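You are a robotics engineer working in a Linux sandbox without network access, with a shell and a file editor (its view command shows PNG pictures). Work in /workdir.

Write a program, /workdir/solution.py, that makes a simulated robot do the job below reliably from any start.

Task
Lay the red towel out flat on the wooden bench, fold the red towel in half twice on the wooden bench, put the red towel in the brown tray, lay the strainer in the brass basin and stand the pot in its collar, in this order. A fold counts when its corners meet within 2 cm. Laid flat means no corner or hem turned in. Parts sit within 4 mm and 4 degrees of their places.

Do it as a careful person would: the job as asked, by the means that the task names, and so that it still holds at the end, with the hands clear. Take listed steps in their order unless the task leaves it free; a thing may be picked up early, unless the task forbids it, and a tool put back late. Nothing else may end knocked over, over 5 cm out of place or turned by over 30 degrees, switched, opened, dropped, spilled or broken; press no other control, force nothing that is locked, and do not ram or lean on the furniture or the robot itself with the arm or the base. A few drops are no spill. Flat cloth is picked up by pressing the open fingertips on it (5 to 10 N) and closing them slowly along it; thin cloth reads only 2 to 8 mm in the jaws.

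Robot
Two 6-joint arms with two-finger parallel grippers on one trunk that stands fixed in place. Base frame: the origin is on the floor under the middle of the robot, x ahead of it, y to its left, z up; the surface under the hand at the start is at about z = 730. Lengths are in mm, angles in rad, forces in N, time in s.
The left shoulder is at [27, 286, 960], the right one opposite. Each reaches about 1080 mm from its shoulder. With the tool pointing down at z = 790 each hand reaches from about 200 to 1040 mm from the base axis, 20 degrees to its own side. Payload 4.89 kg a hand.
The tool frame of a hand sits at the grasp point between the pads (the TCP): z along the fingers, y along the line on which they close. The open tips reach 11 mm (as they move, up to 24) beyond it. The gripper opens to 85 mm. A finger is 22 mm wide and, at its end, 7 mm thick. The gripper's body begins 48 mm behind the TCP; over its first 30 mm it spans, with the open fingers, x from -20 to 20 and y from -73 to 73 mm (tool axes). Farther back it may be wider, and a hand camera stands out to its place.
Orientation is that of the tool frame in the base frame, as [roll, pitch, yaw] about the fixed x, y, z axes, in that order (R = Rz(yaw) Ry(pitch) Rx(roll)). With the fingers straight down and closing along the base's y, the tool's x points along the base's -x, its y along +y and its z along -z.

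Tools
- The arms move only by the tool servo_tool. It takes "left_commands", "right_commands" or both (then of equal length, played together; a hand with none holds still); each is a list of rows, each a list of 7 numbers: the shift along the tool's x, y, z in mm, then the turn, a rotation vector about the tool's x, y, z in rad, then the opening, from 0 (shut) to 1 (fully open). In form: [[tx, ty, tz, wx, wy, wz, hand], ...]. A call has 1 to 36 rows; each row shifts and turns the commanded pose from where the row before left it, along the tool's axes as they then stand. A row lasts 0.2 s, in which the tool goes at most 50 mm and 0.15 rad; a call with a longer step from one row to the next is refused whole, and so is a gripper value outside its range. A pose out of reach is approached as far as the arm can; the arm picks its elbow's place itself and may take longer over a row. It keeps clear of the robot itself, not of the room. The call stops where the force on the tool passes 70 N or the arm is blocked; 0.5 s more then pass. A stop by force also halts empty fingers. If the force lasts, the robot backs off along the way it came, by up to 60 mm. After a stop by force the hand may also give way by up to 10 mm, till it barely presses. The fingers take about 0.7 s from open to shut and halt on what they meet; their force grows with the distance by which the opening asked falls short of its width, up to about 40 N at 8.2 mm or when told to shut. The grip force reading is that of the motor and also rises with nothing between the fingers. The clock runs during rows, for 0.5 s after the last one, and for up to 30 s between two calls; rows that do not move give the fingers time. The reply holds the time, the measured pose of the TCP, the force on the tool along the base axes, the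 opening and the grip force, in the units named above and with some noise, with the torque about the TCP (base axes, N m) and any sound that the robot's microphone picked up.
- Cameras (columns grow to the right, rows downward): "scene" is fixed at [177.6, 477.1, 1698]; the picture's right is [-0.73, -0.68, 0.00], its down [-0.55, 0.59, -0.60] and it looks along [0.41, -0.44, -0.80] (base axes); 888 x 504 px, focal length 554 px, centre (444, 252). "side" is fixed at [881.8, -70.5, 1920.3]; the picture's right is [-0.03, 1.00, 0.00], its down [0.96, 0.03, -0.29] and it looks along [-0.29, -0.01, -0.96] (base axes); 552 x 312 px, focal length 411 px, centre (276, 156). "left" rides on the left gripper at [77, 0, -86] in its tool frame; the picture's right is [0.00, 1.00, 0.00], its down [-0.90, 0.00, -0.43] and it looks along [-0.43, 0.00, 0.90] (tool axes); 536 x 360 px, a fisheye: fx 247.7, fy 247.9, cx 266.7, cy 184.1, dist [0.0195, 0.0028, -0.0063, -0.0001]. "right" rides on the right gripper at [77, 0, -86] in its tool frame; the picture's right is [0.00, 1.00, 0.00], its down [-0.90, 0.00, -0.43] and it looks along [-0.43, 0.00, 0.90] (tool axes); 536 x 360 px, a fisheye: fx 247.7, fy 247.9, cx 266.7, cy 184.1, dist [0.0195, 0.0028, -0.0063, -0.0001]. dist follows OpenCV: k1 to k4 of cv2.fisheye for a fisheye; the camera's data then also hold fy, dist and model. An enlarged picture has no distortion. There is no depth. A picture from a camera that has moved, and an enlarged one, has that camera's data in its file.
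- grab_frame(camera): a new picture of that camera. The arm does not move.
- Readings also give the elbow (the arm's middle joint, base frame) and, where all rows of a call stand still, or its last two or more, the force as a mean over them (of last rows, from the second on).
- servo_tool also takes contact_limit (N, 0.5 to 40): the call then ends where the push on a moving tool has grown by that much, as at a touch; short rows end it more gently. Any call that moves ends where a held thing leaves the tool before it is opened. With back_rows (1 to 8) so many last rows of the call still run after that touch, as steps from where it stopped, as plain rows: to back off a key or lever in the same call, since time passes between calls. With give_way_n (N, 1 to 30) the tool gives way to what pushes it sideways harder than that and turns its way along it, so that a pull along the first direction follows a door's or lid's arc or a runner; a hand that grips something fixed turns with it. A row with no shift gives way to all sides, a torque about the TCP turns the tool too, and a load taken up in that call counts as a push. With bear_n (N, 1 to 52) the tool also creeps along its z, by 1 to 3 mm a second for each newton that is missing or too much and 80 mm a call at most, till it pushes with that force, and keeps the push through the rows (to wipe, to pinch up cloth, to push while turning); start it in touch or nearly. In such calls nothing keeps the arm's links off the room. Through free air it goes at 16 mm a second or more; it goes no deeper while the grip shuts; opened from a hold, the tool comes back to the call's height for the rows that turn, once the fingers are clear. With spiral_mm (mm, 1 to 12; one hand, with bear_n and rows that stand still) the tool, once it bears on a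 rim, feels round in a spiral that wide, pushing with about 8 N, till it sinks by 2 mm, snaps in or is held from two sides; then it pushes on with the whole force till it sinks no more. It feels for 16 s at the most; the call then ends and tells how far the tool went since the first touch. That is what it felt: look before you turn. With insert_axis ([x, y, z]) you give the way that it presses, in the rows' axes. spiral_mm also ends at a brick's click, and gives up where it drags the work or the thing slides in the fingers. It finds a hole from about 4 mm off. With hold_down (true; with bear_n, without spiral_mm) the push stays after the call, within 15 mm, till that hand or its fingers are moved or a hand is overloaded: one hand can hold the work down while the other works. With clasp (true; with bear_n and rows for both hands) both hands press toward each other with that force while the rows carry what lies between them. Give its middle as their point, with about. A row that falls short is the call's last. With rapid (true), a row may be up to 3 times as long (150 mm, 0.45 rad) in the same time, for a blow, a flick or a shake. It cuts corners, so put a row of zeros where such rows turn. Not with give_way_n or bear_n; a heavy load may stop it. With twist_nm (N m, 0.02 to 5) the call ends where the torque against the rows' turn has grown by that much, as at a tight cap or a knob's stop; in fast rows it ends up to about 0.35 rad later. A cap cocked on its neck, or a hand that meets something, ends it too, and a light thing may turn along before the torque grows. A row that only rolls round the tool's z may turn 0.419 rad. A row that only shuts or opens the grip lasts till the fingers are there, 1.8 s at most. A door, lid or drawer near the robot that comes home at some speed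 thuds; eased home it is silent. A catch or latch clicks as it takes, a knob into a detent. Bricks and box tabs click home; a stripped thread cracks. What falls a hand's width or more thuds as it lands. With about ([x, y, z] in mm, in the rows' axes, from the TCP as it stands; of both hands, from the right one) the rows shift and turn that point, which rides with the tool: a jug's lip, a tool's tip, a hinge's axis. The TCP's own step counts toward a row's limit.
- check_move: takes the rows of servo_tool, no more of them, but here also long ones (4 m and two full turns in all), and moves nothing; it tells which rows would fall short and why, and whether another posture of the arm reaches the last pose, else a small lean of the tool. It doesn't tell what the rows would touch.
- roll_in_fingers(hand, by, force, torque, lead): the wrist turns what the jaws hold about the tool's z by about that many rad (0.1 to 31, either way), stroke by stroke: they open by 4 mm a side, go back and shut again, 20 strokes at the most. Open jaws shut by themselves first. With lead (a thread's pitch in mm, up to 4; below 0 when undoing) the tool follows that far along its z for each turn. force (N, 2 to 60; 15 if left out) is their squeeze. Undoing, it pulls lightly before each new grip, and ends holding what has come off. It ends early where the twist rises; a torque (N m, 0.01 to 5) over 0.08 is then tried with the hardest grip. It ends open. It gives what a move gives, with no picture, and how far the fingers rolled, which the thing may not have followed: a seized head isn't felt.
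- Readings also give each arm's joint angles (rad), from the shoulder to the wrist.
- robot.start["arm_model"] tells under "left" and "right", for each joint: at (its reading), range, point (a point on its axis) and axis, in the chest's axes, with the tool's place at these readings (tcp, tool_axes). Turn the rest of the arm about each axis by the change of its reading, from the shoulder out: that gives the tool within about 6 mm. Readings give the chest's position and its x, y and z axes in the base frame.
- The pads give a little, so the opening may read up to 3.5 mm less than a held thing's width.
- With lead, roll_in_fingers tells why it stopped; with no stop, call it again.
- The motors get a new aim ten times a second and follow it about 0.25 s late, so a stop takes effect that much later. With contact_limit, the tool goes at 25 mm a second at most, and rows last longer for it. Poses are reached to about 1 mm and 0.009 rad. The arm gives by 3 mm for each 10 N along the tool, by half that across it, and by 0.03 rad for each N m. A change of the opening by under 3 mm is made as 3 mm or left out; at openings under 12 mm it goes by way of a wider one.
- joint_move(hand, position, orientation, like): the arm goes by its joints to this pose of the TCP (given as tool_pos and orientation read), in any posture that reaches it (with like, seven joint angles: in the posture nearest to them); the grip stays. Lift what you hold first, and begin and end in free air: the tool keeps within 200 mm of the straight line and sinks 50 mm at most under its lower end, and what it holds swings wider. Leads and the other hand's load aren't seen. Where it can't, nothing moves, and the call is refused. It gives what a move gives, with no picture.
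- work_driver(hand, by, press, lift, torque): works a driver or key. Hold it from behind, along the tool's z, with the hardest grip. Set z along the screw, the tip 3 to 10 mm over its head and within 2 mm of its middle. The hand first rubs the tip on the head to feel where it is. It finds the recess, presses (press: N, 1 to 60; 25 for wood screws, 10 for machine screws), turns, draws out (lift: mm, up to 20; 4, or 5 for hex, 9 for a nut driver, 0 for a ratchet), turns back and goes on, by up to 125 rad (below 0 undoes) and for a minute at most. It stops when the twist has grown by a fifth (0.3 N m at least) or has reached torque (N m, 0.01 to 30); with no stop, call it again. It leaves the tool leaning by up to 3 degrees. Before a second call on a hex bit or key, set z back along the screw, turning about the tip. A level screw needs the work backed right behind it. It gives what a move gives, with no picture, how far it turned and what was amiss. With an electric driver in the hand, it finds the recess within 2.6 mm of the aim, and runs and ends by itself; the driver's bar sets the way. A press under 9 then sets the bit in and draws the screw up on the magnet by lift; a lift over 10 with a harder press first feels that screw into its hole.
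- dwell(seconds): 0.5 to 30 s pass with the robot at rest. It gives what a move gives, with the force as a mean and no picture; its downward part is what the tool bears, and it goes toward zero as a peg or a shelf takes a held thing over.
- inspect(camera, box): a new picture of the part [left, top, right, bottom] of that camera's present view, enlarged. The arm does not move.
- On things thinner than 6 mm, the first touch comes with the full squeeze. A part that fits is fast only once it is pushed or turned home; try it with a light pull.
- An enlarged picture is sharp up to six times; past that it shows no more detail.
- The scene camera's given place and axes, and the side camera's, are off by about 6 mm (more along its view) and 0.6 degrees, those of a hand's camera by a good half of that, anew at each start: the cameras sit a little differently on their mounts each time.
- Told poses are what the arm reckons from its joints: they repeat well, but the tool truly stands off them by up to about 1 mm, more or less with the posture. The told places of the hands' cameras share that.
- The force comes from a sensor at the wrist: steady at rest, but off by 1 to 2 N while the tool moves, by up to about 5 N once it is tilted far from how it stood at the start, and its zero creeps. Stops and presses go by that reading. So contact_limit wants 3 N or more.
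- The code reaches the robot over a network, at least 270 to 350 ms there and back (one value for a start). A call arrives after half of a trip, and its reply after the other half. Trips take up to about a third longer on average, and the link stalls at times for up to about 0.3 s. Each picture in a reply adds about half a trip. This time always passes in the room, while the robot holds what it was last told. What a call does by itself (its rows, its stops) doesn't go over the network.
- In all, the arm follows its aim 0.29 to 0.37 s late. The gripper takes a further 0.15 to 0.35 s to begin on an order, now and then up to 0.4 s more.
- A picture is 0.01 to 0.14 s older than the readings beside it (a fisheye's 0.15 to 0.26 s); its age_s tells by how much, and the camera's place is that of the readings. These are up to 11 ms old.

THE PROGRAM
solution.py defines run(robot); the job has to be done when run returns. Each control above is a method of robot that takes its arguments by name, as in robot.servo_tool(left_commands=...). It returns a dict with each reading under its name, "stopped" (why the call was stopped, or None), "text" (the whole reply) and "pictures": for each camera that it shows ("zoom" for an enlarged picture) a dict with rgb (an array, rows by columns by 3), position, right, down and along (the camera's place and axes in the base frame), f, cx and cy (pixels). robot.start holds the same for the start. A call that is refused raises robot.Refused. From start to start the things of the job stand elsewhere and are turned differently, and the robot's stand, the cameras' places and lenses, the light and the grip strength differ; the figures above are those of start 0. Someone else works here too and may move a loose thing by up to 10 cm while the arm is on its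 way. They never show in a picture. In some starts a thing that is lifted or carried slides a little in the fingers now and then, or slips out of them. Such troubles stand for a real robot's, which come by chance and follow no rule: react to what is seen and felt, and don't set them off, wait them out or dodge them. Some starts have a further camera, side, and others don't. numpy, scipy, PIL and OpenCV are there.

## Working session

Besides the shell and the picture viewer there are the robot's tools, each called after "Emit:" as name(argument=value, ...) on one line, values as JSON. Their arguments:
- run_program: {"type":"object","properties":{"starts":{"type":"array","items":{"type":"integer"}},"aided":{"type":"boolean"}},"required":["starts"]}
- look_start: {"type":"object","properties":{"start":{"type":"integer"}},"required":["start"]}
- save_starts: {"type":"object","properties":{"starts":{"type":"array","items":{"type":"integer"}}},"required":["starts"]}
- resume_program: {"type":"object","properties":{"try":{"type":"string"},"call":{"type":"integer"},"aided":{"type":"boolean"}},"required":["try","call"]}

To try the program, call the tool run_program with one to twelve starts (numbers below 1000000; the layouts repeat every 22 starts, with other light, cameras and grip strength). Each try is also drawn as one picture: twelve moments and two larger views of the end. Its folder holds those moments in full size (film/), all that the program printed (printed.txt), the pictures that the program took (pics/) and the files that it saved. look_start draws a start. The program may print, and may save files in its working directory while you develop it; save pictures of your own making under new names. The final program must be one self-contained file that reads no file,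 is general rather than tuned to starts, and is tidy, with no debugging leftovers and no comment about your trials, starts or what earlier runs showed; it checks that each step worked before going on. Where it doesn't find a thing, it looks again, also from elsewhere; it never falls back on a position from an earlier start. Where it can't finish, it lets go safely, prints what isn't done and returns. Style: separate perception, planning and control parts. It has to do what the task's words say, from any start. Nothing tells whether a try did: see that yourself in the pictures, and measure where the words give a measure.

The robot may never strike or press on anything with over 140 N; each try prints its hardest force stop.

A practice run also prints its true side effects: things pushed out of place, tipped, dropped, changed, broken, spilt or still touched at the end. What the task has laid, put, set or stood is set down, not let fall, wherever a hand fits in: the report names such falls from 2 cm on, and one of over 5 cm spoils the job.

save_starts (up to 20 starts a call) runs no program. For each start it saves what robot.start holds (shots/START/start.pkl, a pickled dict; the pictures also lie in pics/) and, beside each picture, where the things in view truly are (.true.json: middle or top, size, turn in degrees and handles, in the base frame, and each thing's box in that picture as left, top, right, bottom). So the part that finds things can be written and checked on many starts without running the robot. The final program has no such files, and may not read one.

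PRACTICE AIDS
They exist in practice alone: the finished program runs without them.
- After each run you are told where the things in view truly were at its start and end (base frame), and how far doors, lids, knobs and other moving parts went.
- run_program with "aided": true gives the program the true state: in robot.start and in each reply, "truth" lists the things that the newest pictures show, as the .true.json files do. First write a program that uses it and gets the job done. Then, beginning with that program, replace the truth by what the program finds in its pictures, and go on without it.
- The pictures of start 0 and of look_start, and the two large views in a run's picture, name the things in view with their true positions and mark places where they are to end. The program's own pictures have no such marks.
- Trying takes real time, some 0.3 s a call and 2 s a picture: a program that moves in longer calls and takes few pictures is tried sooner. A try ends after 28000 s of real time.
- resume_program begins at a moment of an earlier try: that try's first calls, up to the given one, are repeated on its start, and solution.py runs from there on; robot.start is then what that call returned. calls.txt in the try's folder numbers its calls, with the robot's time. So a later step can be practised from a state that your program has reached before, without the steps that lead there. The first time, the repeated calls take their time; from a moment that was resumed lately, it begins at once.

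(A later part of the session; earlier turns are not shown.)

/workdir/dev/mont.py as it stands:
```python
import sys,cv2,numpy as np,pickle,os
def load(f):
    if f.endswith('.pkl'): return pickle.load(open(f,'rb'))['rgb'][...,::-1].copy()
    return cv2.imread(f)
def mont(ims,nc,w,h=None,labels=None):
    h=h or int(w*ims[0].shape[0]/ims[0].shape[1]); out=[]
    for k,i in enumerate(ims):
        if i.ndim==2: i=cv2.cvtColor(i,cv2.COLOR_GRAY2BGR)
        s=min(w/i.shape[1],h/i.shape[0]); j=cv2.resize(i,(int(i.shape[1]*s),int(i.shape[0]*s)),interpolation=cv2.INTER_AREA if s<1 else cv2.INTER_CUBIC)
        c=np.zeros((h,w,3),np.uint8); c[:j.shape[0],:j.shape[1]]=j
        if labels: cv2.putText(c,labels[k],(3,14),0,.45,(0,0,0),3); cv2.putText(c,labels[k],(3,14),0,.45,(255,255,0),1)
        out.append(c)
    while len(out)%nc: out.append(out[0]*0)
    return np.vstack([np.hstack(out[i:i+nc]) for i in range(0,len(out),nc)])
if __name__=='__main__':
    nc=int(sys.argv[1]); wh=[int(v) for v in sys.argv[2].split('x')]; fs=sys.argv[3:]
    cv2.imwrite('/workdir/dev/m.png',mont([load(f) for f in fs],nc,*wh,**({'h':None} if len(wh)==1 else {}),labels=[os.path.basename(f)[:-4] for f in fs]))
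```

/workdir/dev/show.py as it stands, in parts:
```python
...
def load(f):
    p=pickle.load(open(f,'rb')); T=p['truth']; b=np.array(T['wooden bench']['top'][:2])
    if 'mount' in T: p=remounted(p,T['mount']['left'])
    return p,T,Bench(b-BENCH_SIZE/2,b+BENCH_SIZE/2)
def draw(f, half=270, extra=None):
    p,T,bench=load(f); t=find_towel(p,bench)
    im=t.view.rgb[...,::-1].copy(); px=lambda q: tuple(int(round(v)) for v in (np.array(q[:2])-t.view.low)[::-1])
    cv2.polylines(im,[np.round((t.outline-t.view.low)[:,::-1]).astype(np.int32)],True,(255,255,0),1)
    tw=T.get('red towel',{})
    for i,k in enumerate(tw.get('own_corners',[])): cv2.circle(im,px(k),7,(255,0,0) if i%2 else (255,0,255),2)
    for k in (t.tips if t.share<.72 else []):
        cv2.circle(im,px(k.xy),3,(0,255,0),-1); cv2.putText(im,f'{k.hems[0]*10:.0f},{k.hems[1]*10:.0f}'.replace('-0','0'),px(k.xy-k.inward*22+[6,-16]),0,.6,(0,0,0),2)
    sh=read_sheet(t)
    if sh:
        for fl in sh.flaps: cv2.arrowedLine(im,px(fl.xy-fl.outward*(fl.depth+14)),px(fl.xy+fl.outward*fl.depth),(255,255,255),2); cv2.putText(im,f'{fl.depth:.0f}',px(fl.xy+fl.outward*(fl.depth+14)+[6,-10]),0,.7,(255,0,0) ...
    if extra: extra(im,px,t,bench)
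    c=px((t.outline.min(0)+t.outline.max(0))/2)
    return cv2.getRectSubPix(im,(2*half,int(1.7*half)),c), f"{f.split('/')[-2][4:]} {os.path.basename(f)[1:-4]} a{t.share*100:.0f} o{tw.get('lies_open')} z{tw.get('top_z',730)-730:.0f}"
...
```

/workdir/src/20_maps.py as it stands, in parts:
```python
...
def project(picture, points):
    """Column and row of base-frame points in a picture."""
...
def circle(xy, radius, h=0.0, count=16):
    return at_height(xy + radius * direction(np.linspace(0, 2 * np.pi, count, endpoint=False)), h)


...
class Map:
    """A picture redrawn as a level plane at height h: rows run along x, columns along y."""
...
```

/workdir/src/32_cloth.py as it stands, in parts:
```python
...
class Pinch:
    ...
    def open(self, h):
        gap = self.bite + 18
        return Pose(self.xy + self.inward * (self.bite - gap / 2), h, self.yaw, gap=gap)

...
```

```bash
cd /workdir && sed -i 's/^def draw(f, half=270, extra=None):/def draw(f, half=int(os.environ.get("HALF",270)), extra=None):/' dev/show.py && HALF=150 python3 dev/show.py 3 560 runs/024_*/p003*.pkl; for s in runs/024_*; do grep -A3 -m1 "== trail" $s/log.txt | tail -1 | cut -c1-90; done
```

```text
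  [44] t=23.8 l [724.6, 338.2, 29.2] F[0.5, 0.2, 0.3] g2.5 
  [39] t=23.5 l [614.5, 279.9, 31.4] F[0.3, 0.0, 0.1] g1.9 
  [46] t=25.1 l [667.3, 81.5, 29.6] F[0.8, -0.3, 0.1] g2.7 
  [43] t=24.5 l [848.3, 384.7, 29.4] F[0.6, -0.5, 1.6] g6.7 
  [42] t=23.2 l [592.1, 212.6, 29.5] F[0.1, 0.2, -0.1] g2.0 
  [41] t=23.1 l [607.6, 24.4, 30.5] F[0.9, -0.6, -0.4] g2.0 
```

View /workdir/dev/m.png

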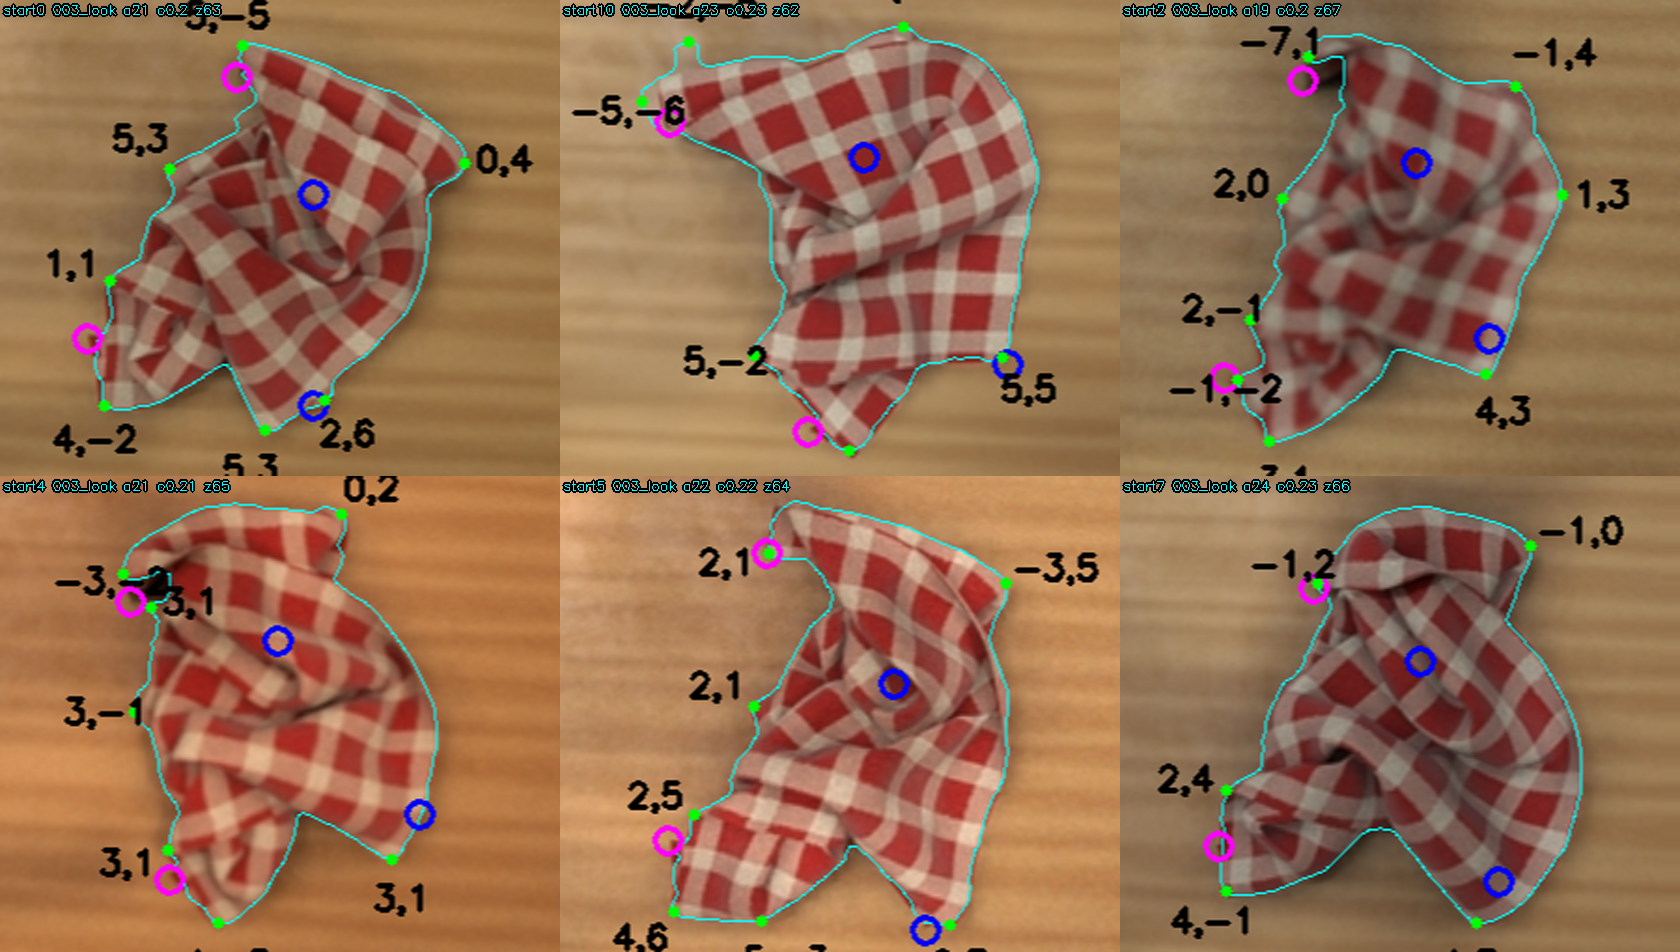

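```bash
cd /workdir && cat > dev/t_scene.py <<'E'
import sys; sys.argv, args = sys.argv[:1], sys.argv[1:]
exec(open('/workdir/dev/show.py').read().split("if __name__")[0])
ims=[];lab=[]
for k in args:
    s=pickle.load(open(f'/workdir/shots/{k}/start.pkl','rb'))
    for c in ('scene','left','right'):
        m=Map(s['pictures'][c],(100,-1050),(1300,750),4); im=m.rgb[...,::-1].copy(); im[~m.seen]=0; ims.append(im); lab.append(f'{k} {c}')
cv2.imwrite('/workdir/dev/m.png',mont(ims,6,325,labels=lab))
E
python3 dev/t_scene.py 0 1 4 5 7 10 13 15 19 20
```

```text
(no output)
```

View /workdir/dev/m.png

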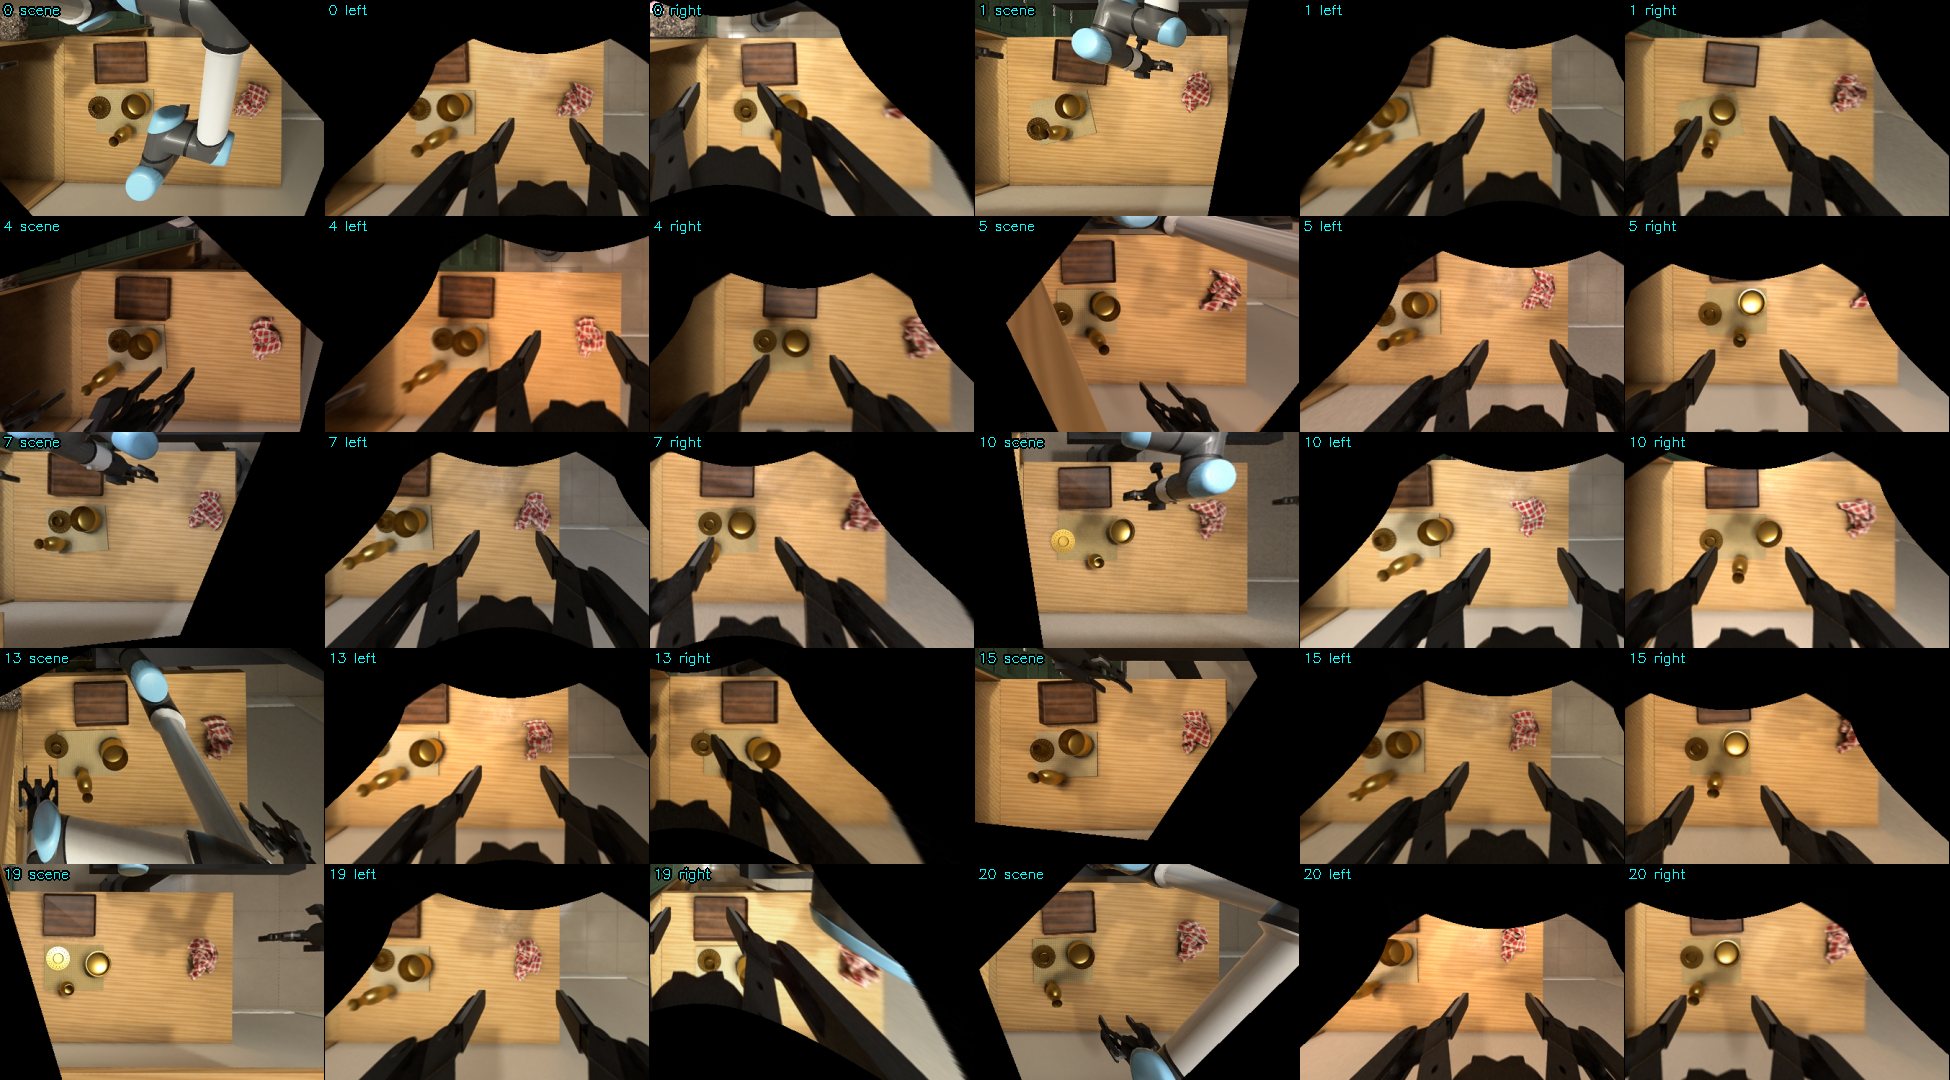

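```bash
cd /workdir && python3 - <<'E'
import sys
exec(open('/workdir/dev/show.py').read().split("if __name__")[0])
import json
ims=[]
for k,(bx,by) in ((0,(728,-120)),(1,(728,-270)),(7,(628,-370)),(4,(828,-20))):
    s=pickle.load(open(f'/workdir/shots/{k}/start.pkl','rb')); p=s['pictures']['scene']; im=p['rgb'][...,::-1].copy()
    for x in (-410,-200,0,200,410):
        for h in (0,100,200,300,400,500,600):
            q=project(p,[bx+x,by-610,730+h]).astype(int); cv2.circle(im,tuple(map(int,q)),3,(0,255,0) if h%200==0 else (255,255,0),-1)
    ims.append(im)
cv2.imwrite('/workdir/dev/m.png',mont(ims,2,800))
E
```

```text
(no output)
```

View /workdir/dev/m.png

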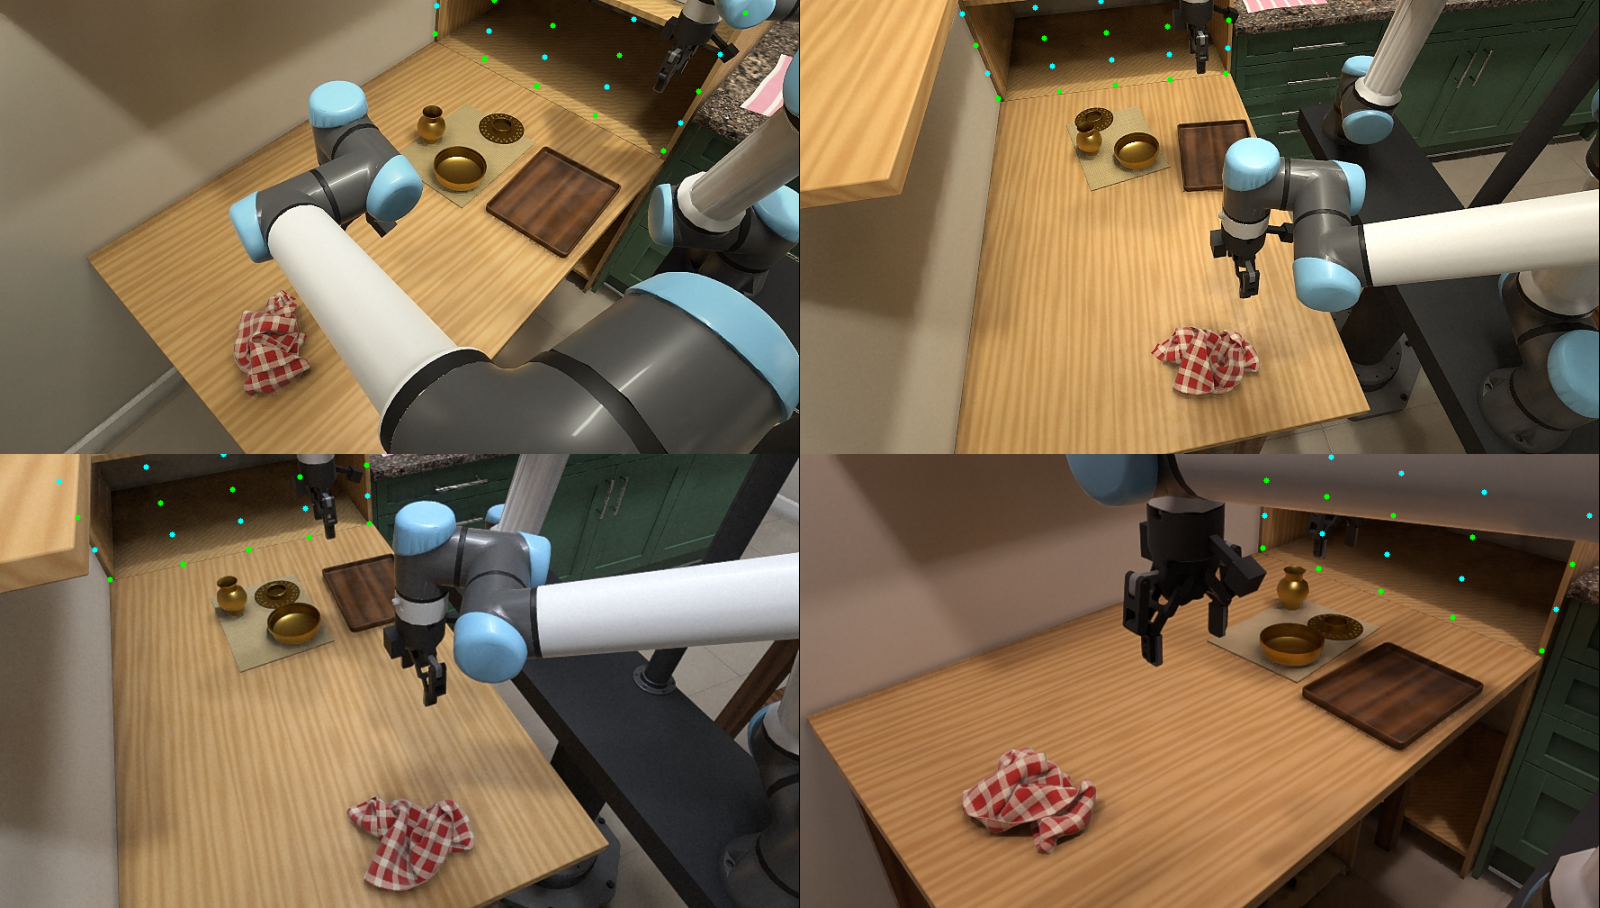

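```bash
cd /workdir && ls -la src dev | head -100 && wc -l src/* && cat src/10_geometry* src/20_maps* src/21_bench*
```

```text
dev:
total 10464
drwxr-xr-x 2 agent agent    4096 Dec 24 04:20 .
drwxr-xr-x 9 agent agent    4096 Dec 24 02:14 ..
-rw-r--r-- 1 agent agent    3557 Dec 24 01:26 base.py
-rwxr-xr-x 1 agent agent     269 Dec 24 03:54 calls.sh
-rw-r--r-- 1 agent agent    3062 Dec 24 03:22 debug.py
-rw-r--r-- 1 agent agent    1606 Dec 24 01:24 e1.py
-rw-r--r-- 1 agent agent    1342 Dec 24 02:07 e10.py
-rw-r--r-- 1 agent agent    1713 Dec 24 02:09 e11.py
-rw-r--r-- 1 agent agent    1794 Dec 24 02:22 e12.py
-rw-r--r-- 1 agent agent     900 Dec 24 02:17 e13.py
-rw-r--r-- 1 agent agent    1535 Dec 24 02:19 e14.py
-rw-r--r-- 1 agent agent    3802 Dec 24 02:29 e15.py
-rw-r--r-- 1 agent agent     643 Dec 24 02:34 e16.py
-rw-r--r-- 1 agent agent    1371 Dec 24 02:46 e17.py
-rw-r--r-- 1 agent agent     899 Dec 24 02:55 e18.py
-rw-r--r-- 1 agent agent     283 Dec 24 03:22 e19.py
-rw-r--r-- 1 agent agent    1711 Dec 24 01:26 e2.py
-rw-r--r-- 1 agent agent     658 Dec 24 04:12 e20.py
-rw-r--r-- 1 agent agent    2417 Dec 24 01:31 e3.py
-rw-r--r-- 1 agent agent    1449 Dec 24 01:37 e4.py
-rw-r--r-- 1 agent agent    1632 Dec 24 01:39 e5.py
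-rw-r--r-- 1 agent agent    2020 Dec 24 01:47 e6.py
-rw-r--r-- 1 agent agent    1303 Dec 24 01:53 e7.py
-rw-r--r-- 1 agent agent    1434 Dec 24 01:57 e8.py
-rw-r--r-- 1 agent agent    1755 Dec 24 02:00 e9.py
-rwxr-xr-x 1 agent agent     162 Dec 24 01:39 last.sh
-rw-r--r-- 1 agent agent    6619 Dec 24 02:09 lib.py
-rw-r--r-- 1 agent agent     761 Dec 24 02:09 lib2.py
-rw-r--r-- 1 agent agent 2131935 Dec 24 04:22 m.png
-rw-r--r-- 1 agent agent 3799052 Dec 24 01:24 m1.png
-rw-r--r-- 1 agent agent 4606298 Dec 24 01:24 m2.png
-rwxr-xr-x 1 agent agent     105 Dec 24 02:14 mk.sh
-rw-r--r-- 1 agent agent    1096 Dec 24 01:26 mont.py
-rw-r--r-- 1 agent agent     989 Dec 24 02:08 prof.py
-rw-r--r-- 1 agent agent    1046 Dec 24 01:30 seg0.py
-rw-r--r-- 1 agent agent    1147 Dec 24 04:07 setup.py
-rw-r--r-- 1 agent agent    1745 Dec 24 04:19 show.py
-rw-r--r-- 1 agent agent    1138 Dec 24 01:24 summ.py
-rw-r--r-- 1 agent agent     695 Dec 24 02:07 summ2.py
-rw-r--r-- 1 agent agent     437 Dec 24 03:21 t_corn.py
-rw-r--r-- 1 agent agent     452 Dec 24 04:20 t_scene.py
-rw-r--r-- 1 agent agent    1647 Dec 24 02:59 t_sheet.py
-rw-r--r-- 1 agent agent    4544 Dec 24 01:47 vis.py

src:
total 68
drwxr-xr-x 2 agent agent 4096 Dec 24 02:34 .
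drwxr-xr-x 9 agent agent 4096 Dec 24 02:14 ..
-rw-r--r-- 1 agent agent 3249 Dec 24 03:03 10_geometry.py
-rw-r--r-- 1 agent agent 4235 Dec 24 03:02 20_maps.py
-rw-r--r-- 1 agent agent   67 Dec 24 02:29 21_bench.py
-rw-r--r-- 1 agent agent 8968 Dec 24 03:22 22_towel.py
-rw-r--r-- 1 agent agent 3081 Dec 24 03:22 30_reach.py
-rw-r--r-- 1 agent agent 8059 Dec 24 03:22 32_cloth.py
-rw-r--r-- 1 agent agent 4248 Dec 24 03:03 40_control.py
-rw-r--r-- 1 agent agent 1257 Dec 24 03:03 42_eyes.py
-rw-r--r-- 1 agent agent 5965 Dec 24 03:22 50_towel.py
  110 src/10_geometry.py
   89 src/20_maps.py
    6 src/21_bench.py
  176 src/22_towel.py
   81 src/30_reach.py
  179 src/32_cloth.py
   88 src/40_control.py
   26 src/42_eyes.py
  132 src/50_towel.py
  887 total
"""Lay the towel flat, fold it twice, put it in the tray, then stack the basin, strainer and pot.

The parts, in order: geometry, perception, planning, control, the job.
Lengths are in mm and angles in rad; a height named h is counted from the bench top.
"""
from dataclasses import dataclass, replace
from itertools import combinations, permutations

import cv2
import numpy as np
from scipy import ndimage, optimize
from scipy.spatial.transform import Rotation

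BENCH_Z = 730.0
BENCH_SIZE = np.array([820.0, 1220.0])
LONG, SHORT = 400.0, 300.0

HANDS = ('left', 'right')
SIDE = {'left': 1, 'right': -1}
OTHER = {'left': 'right', 'right': 'left'}
FULL_GAP = 85.0
CAMERA_IN_TOOL = np.array([77.0, 0.0, -86.0])
TOOL_DOWN = np.diag([-1.0, 1.0, -1.0])


# ---------------------------------------------------------------------------
# Geometry
# ---------------------------------------------------------------------------

def unit(v):
    v = np.asarray(v, float)
    return v / np.maximum(np.linalg.norm(v, axis=-1, keepdims=True), 1e-9)


def dist(a, b):
    return float(np.linalg.norm(np.subtract(a, b)))


def perp(v):
    return np.array([-v[1], v[0]])


def heading(v):
    return float(np.arctan2(v[1], v[0]))


def direction(angle):
    return np.stack([np.cos(angle), np.sin(angle)], -1)


def wrap(angle, period=2 * np.pi):
    return (angle + period / 2) % period - period / 2


def facing(v, toward):
    """v or its opposite, whichever agrees with toward."""
    return v if v @ toward >= 0 else -v


def swing(lean):
    """The rotation that swings a hanging axis toward the level vector lean, by its length."""
    return Rotation.from_rotvec([lean[1], -lean[0], 0]).as_matrix()


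def tip_length(gap):
    """How far the fingertips reach beyond the tool's centre point at this opening."""
    return float(np.interp(gap, [20, 30, 40, 50, 60, 70, 85], [24, 23.2, 22.3, 20.8, 18.7, 16.1, 10.8]))


@dataclass(frozen=True)
class Pose:
    """A hand, placed by the point between its fingertips. At yaw 0 it closes along y."""
    xy: np.ndarray
    h: float
    yaw: float = 0.0
    lean: tuple = (0.0, 0.0)
    gap: float = FULL_GAP
    squeeze: bool = False

    def but(self, **changes):
        return replace(self, **changes)

    def vector(self):
        return np.array([*self.xy, self.h, self.yaw, *self.lean, self.gap], float)

    def toward(self, goal, share):
        v = self.vector() + share * (goal.vector() - self.vector())
        return Pose(v[:2], v[2], v[3], v[4:6], v[6], goal.squeeze)

    def axes(self):
        return swing(self.lean) @ Rotation.from_euler('z', self.yaw).as_matrix() @ TOOL_DOWN

    def with_axes(self, axes):
        lean = unit(axes[:2, 2]) * np.arccos(np.clip(-axes[2, 2], -1, 1))
        yaw = heading((swing(-lean) @ axes @ TOOL_DOWN)[:2, 0])
        return self.but(yaw=self.yaw + wrap(yaw - self.yaw), lean=lean)

    def tipped(self, lean):
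        return self.with_axes(swing(lean) @ self.axes())

    def shifted(self, by):
        return self.but(xy=self.xy + by[:2], h=self.h + by[2])

    def tcp(self):
        return np.array([*self.xy, BENCH_Z + self.h]) - tip_length(self.gap) * self.axes()[:, 2]

    def camera(self):
        return self.tcp() + self.axes() @ CAMERA_IN_TOOL


# ---------------------------------------------------------------------------
# Perception: pictures and maps
# ---------------------------------------------------------------------------

def project(picture, points):
    """Column and row of base-frame points in a picture."""
    ray = np.asarray(points, float) - picture['position']
    x, y, z = (ray @ picture[axis] for axis in ('right', 'down', 'along'))
    if picture.get('model') == 'fisheye':
        radius = np.hypot(x, y) + 1e-9
        angle = np.arctan2(radius, z)
        scale = angle * np.polyval([*picture['dist'][::-1], 1], np.minimum(angle, 1.5) ** 2) / radius
    else:
        scale = 1 / np.maximum(z, 1e-3)
    return np.stack([picture['cx'] + picture['f'] * scale * x,
                     picture['cy'] + picture.get('fy', picture['f']) * scale * y], -1)


def remounted(picture, mount):
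    """The picture with its camera shifted and turned, both in the camera's own axes."""
    axes = np.array([picture['right'], picture['down'], picture['along']]).T
    right, down, along = (axes @ Rotation.from_rotvec(mount[3:]).as_matrix()).T
    return dict(picture, position=picture['position'] + axes @ mount[:3], right=right, down=down, along=along)


def clear_of_fingers(picture, pose):
    """The pixels of a hand camera's picture that its own gripper does not hide."""
    clear = np.ones(picture['rgb'].shape[:2], np.uint8)
    pad, tip = pose.gap / 2, tip_length(pose.gap)
    for box in (((-14, pad - 3, tip + 3), (14, pad + 11, tip - 22)),
                ((-16, pad - 3, tip - 16), (16, pad + 20, tip - 45)),
                ((-23, pad - 9, tip - 38), (23, pad + 36, -45)),
                ((-23, 0, -45), (23, 75, -60))):
        points = np.stack(np.meshgrid(*np.linspace(*box, 4).T), -1).reshape(-1, 3)
        for side in (1, -1):
            pixels = project(picture, pose.tcp() + points * [1, side, 1] @ pose.axes().T)
            cv2.fillConvexPoly(clear, cv2.convexHull(np.clip(pixels, -2e4, 2e4).astype(np.int32)), 0)
    return clear


def sees(picture, pixels):
    clear = picture.get('clear', np.ones(picture['rgb'].shape[:2], np.uint8))
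    return ndimage.map_coordinates(clear, np.moveaxis(pixels[..., ::-1], -1, 0), order=0) > 0


def circle(xy, radius, h=0.0, count=16):
    return at_height(xy + radius * direction(np.linspace(0, 2 * np.pi, count, endpoint=False)), h)


def at_height(xy, h):
    xy = np.asarray(xy, float)
    return np.concatenate([xy, np.full_like(xy[..., :1], BENCH_Z + h)], -1)


def colour_layers(rgb, blur=1.0):
    """Brightness, redness and yellowness as logarithms, so that the light only shifts them."""
    log = np.log(cv2.GaussianBlur(rgb.astype(np.float32), (0, 0), blur) + 4)
    return log[..., 1], log[..., 0] - log[..., 1], log[..., 1] - log[..., 2]


class Map:
    """A picture redrawn as a level plane at height h: rows run along x, columns along y."""

    def __init__(self, picture, low, high, res=1.0, h=2.0):
        self.low, self.res = np.array(low, float), res
        self.xy = np.stack(np.meshgrid(*(np.arange(a, b, res) for a, b in zip(low, high)), indexing='ij'), -1)
        pixel = project(picture, at_height(self.xy, h)).astype(np.float32)
        self.seen = sees(picture, pixel)
        self.rgb = cv2.remap(picture['rgb'], pixel, None, cv2.INTER_LINEAR, borderMode=cv2.BORDER_REPLICATE)
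        self.light, self.red, self.yellow = colour_layers(self.rgb)

    def place(self, cell):
        return self.low + np.asarray(cell, float) * self.res

    def sample(self, layer, xy):
        cell = np.moveaxis((np.asarray(xy) - self.low) / self.res, -1, 0)
        return ndimage.map_coordinates(layer, cell, order=1, mode='nearest')

    def morph(self, mask, operation, radius):
        size = 2 * int(round(radius / self.res)) + 1
        disc = cv2.getStructuringElement(cv2.MORPH_ELLIPSE, (size, size))
        return cv2.morphologyEx(mask.astype(np.uint8), operation, disc) > 0

    def wood(self):
        """Brightness, redness and yellowness of the bench top, which fills most of the map."""
        bare = self.seen & (self.yellow > np.percentile(self.yellow[self.seen], 75) - 0.1)
        return [np.median(layer[bare]) for layer in (self.light, self.red, self.yellow)]


@dataclass
class Bench:
    low: np.ndarray
    high: np.ndarray
```

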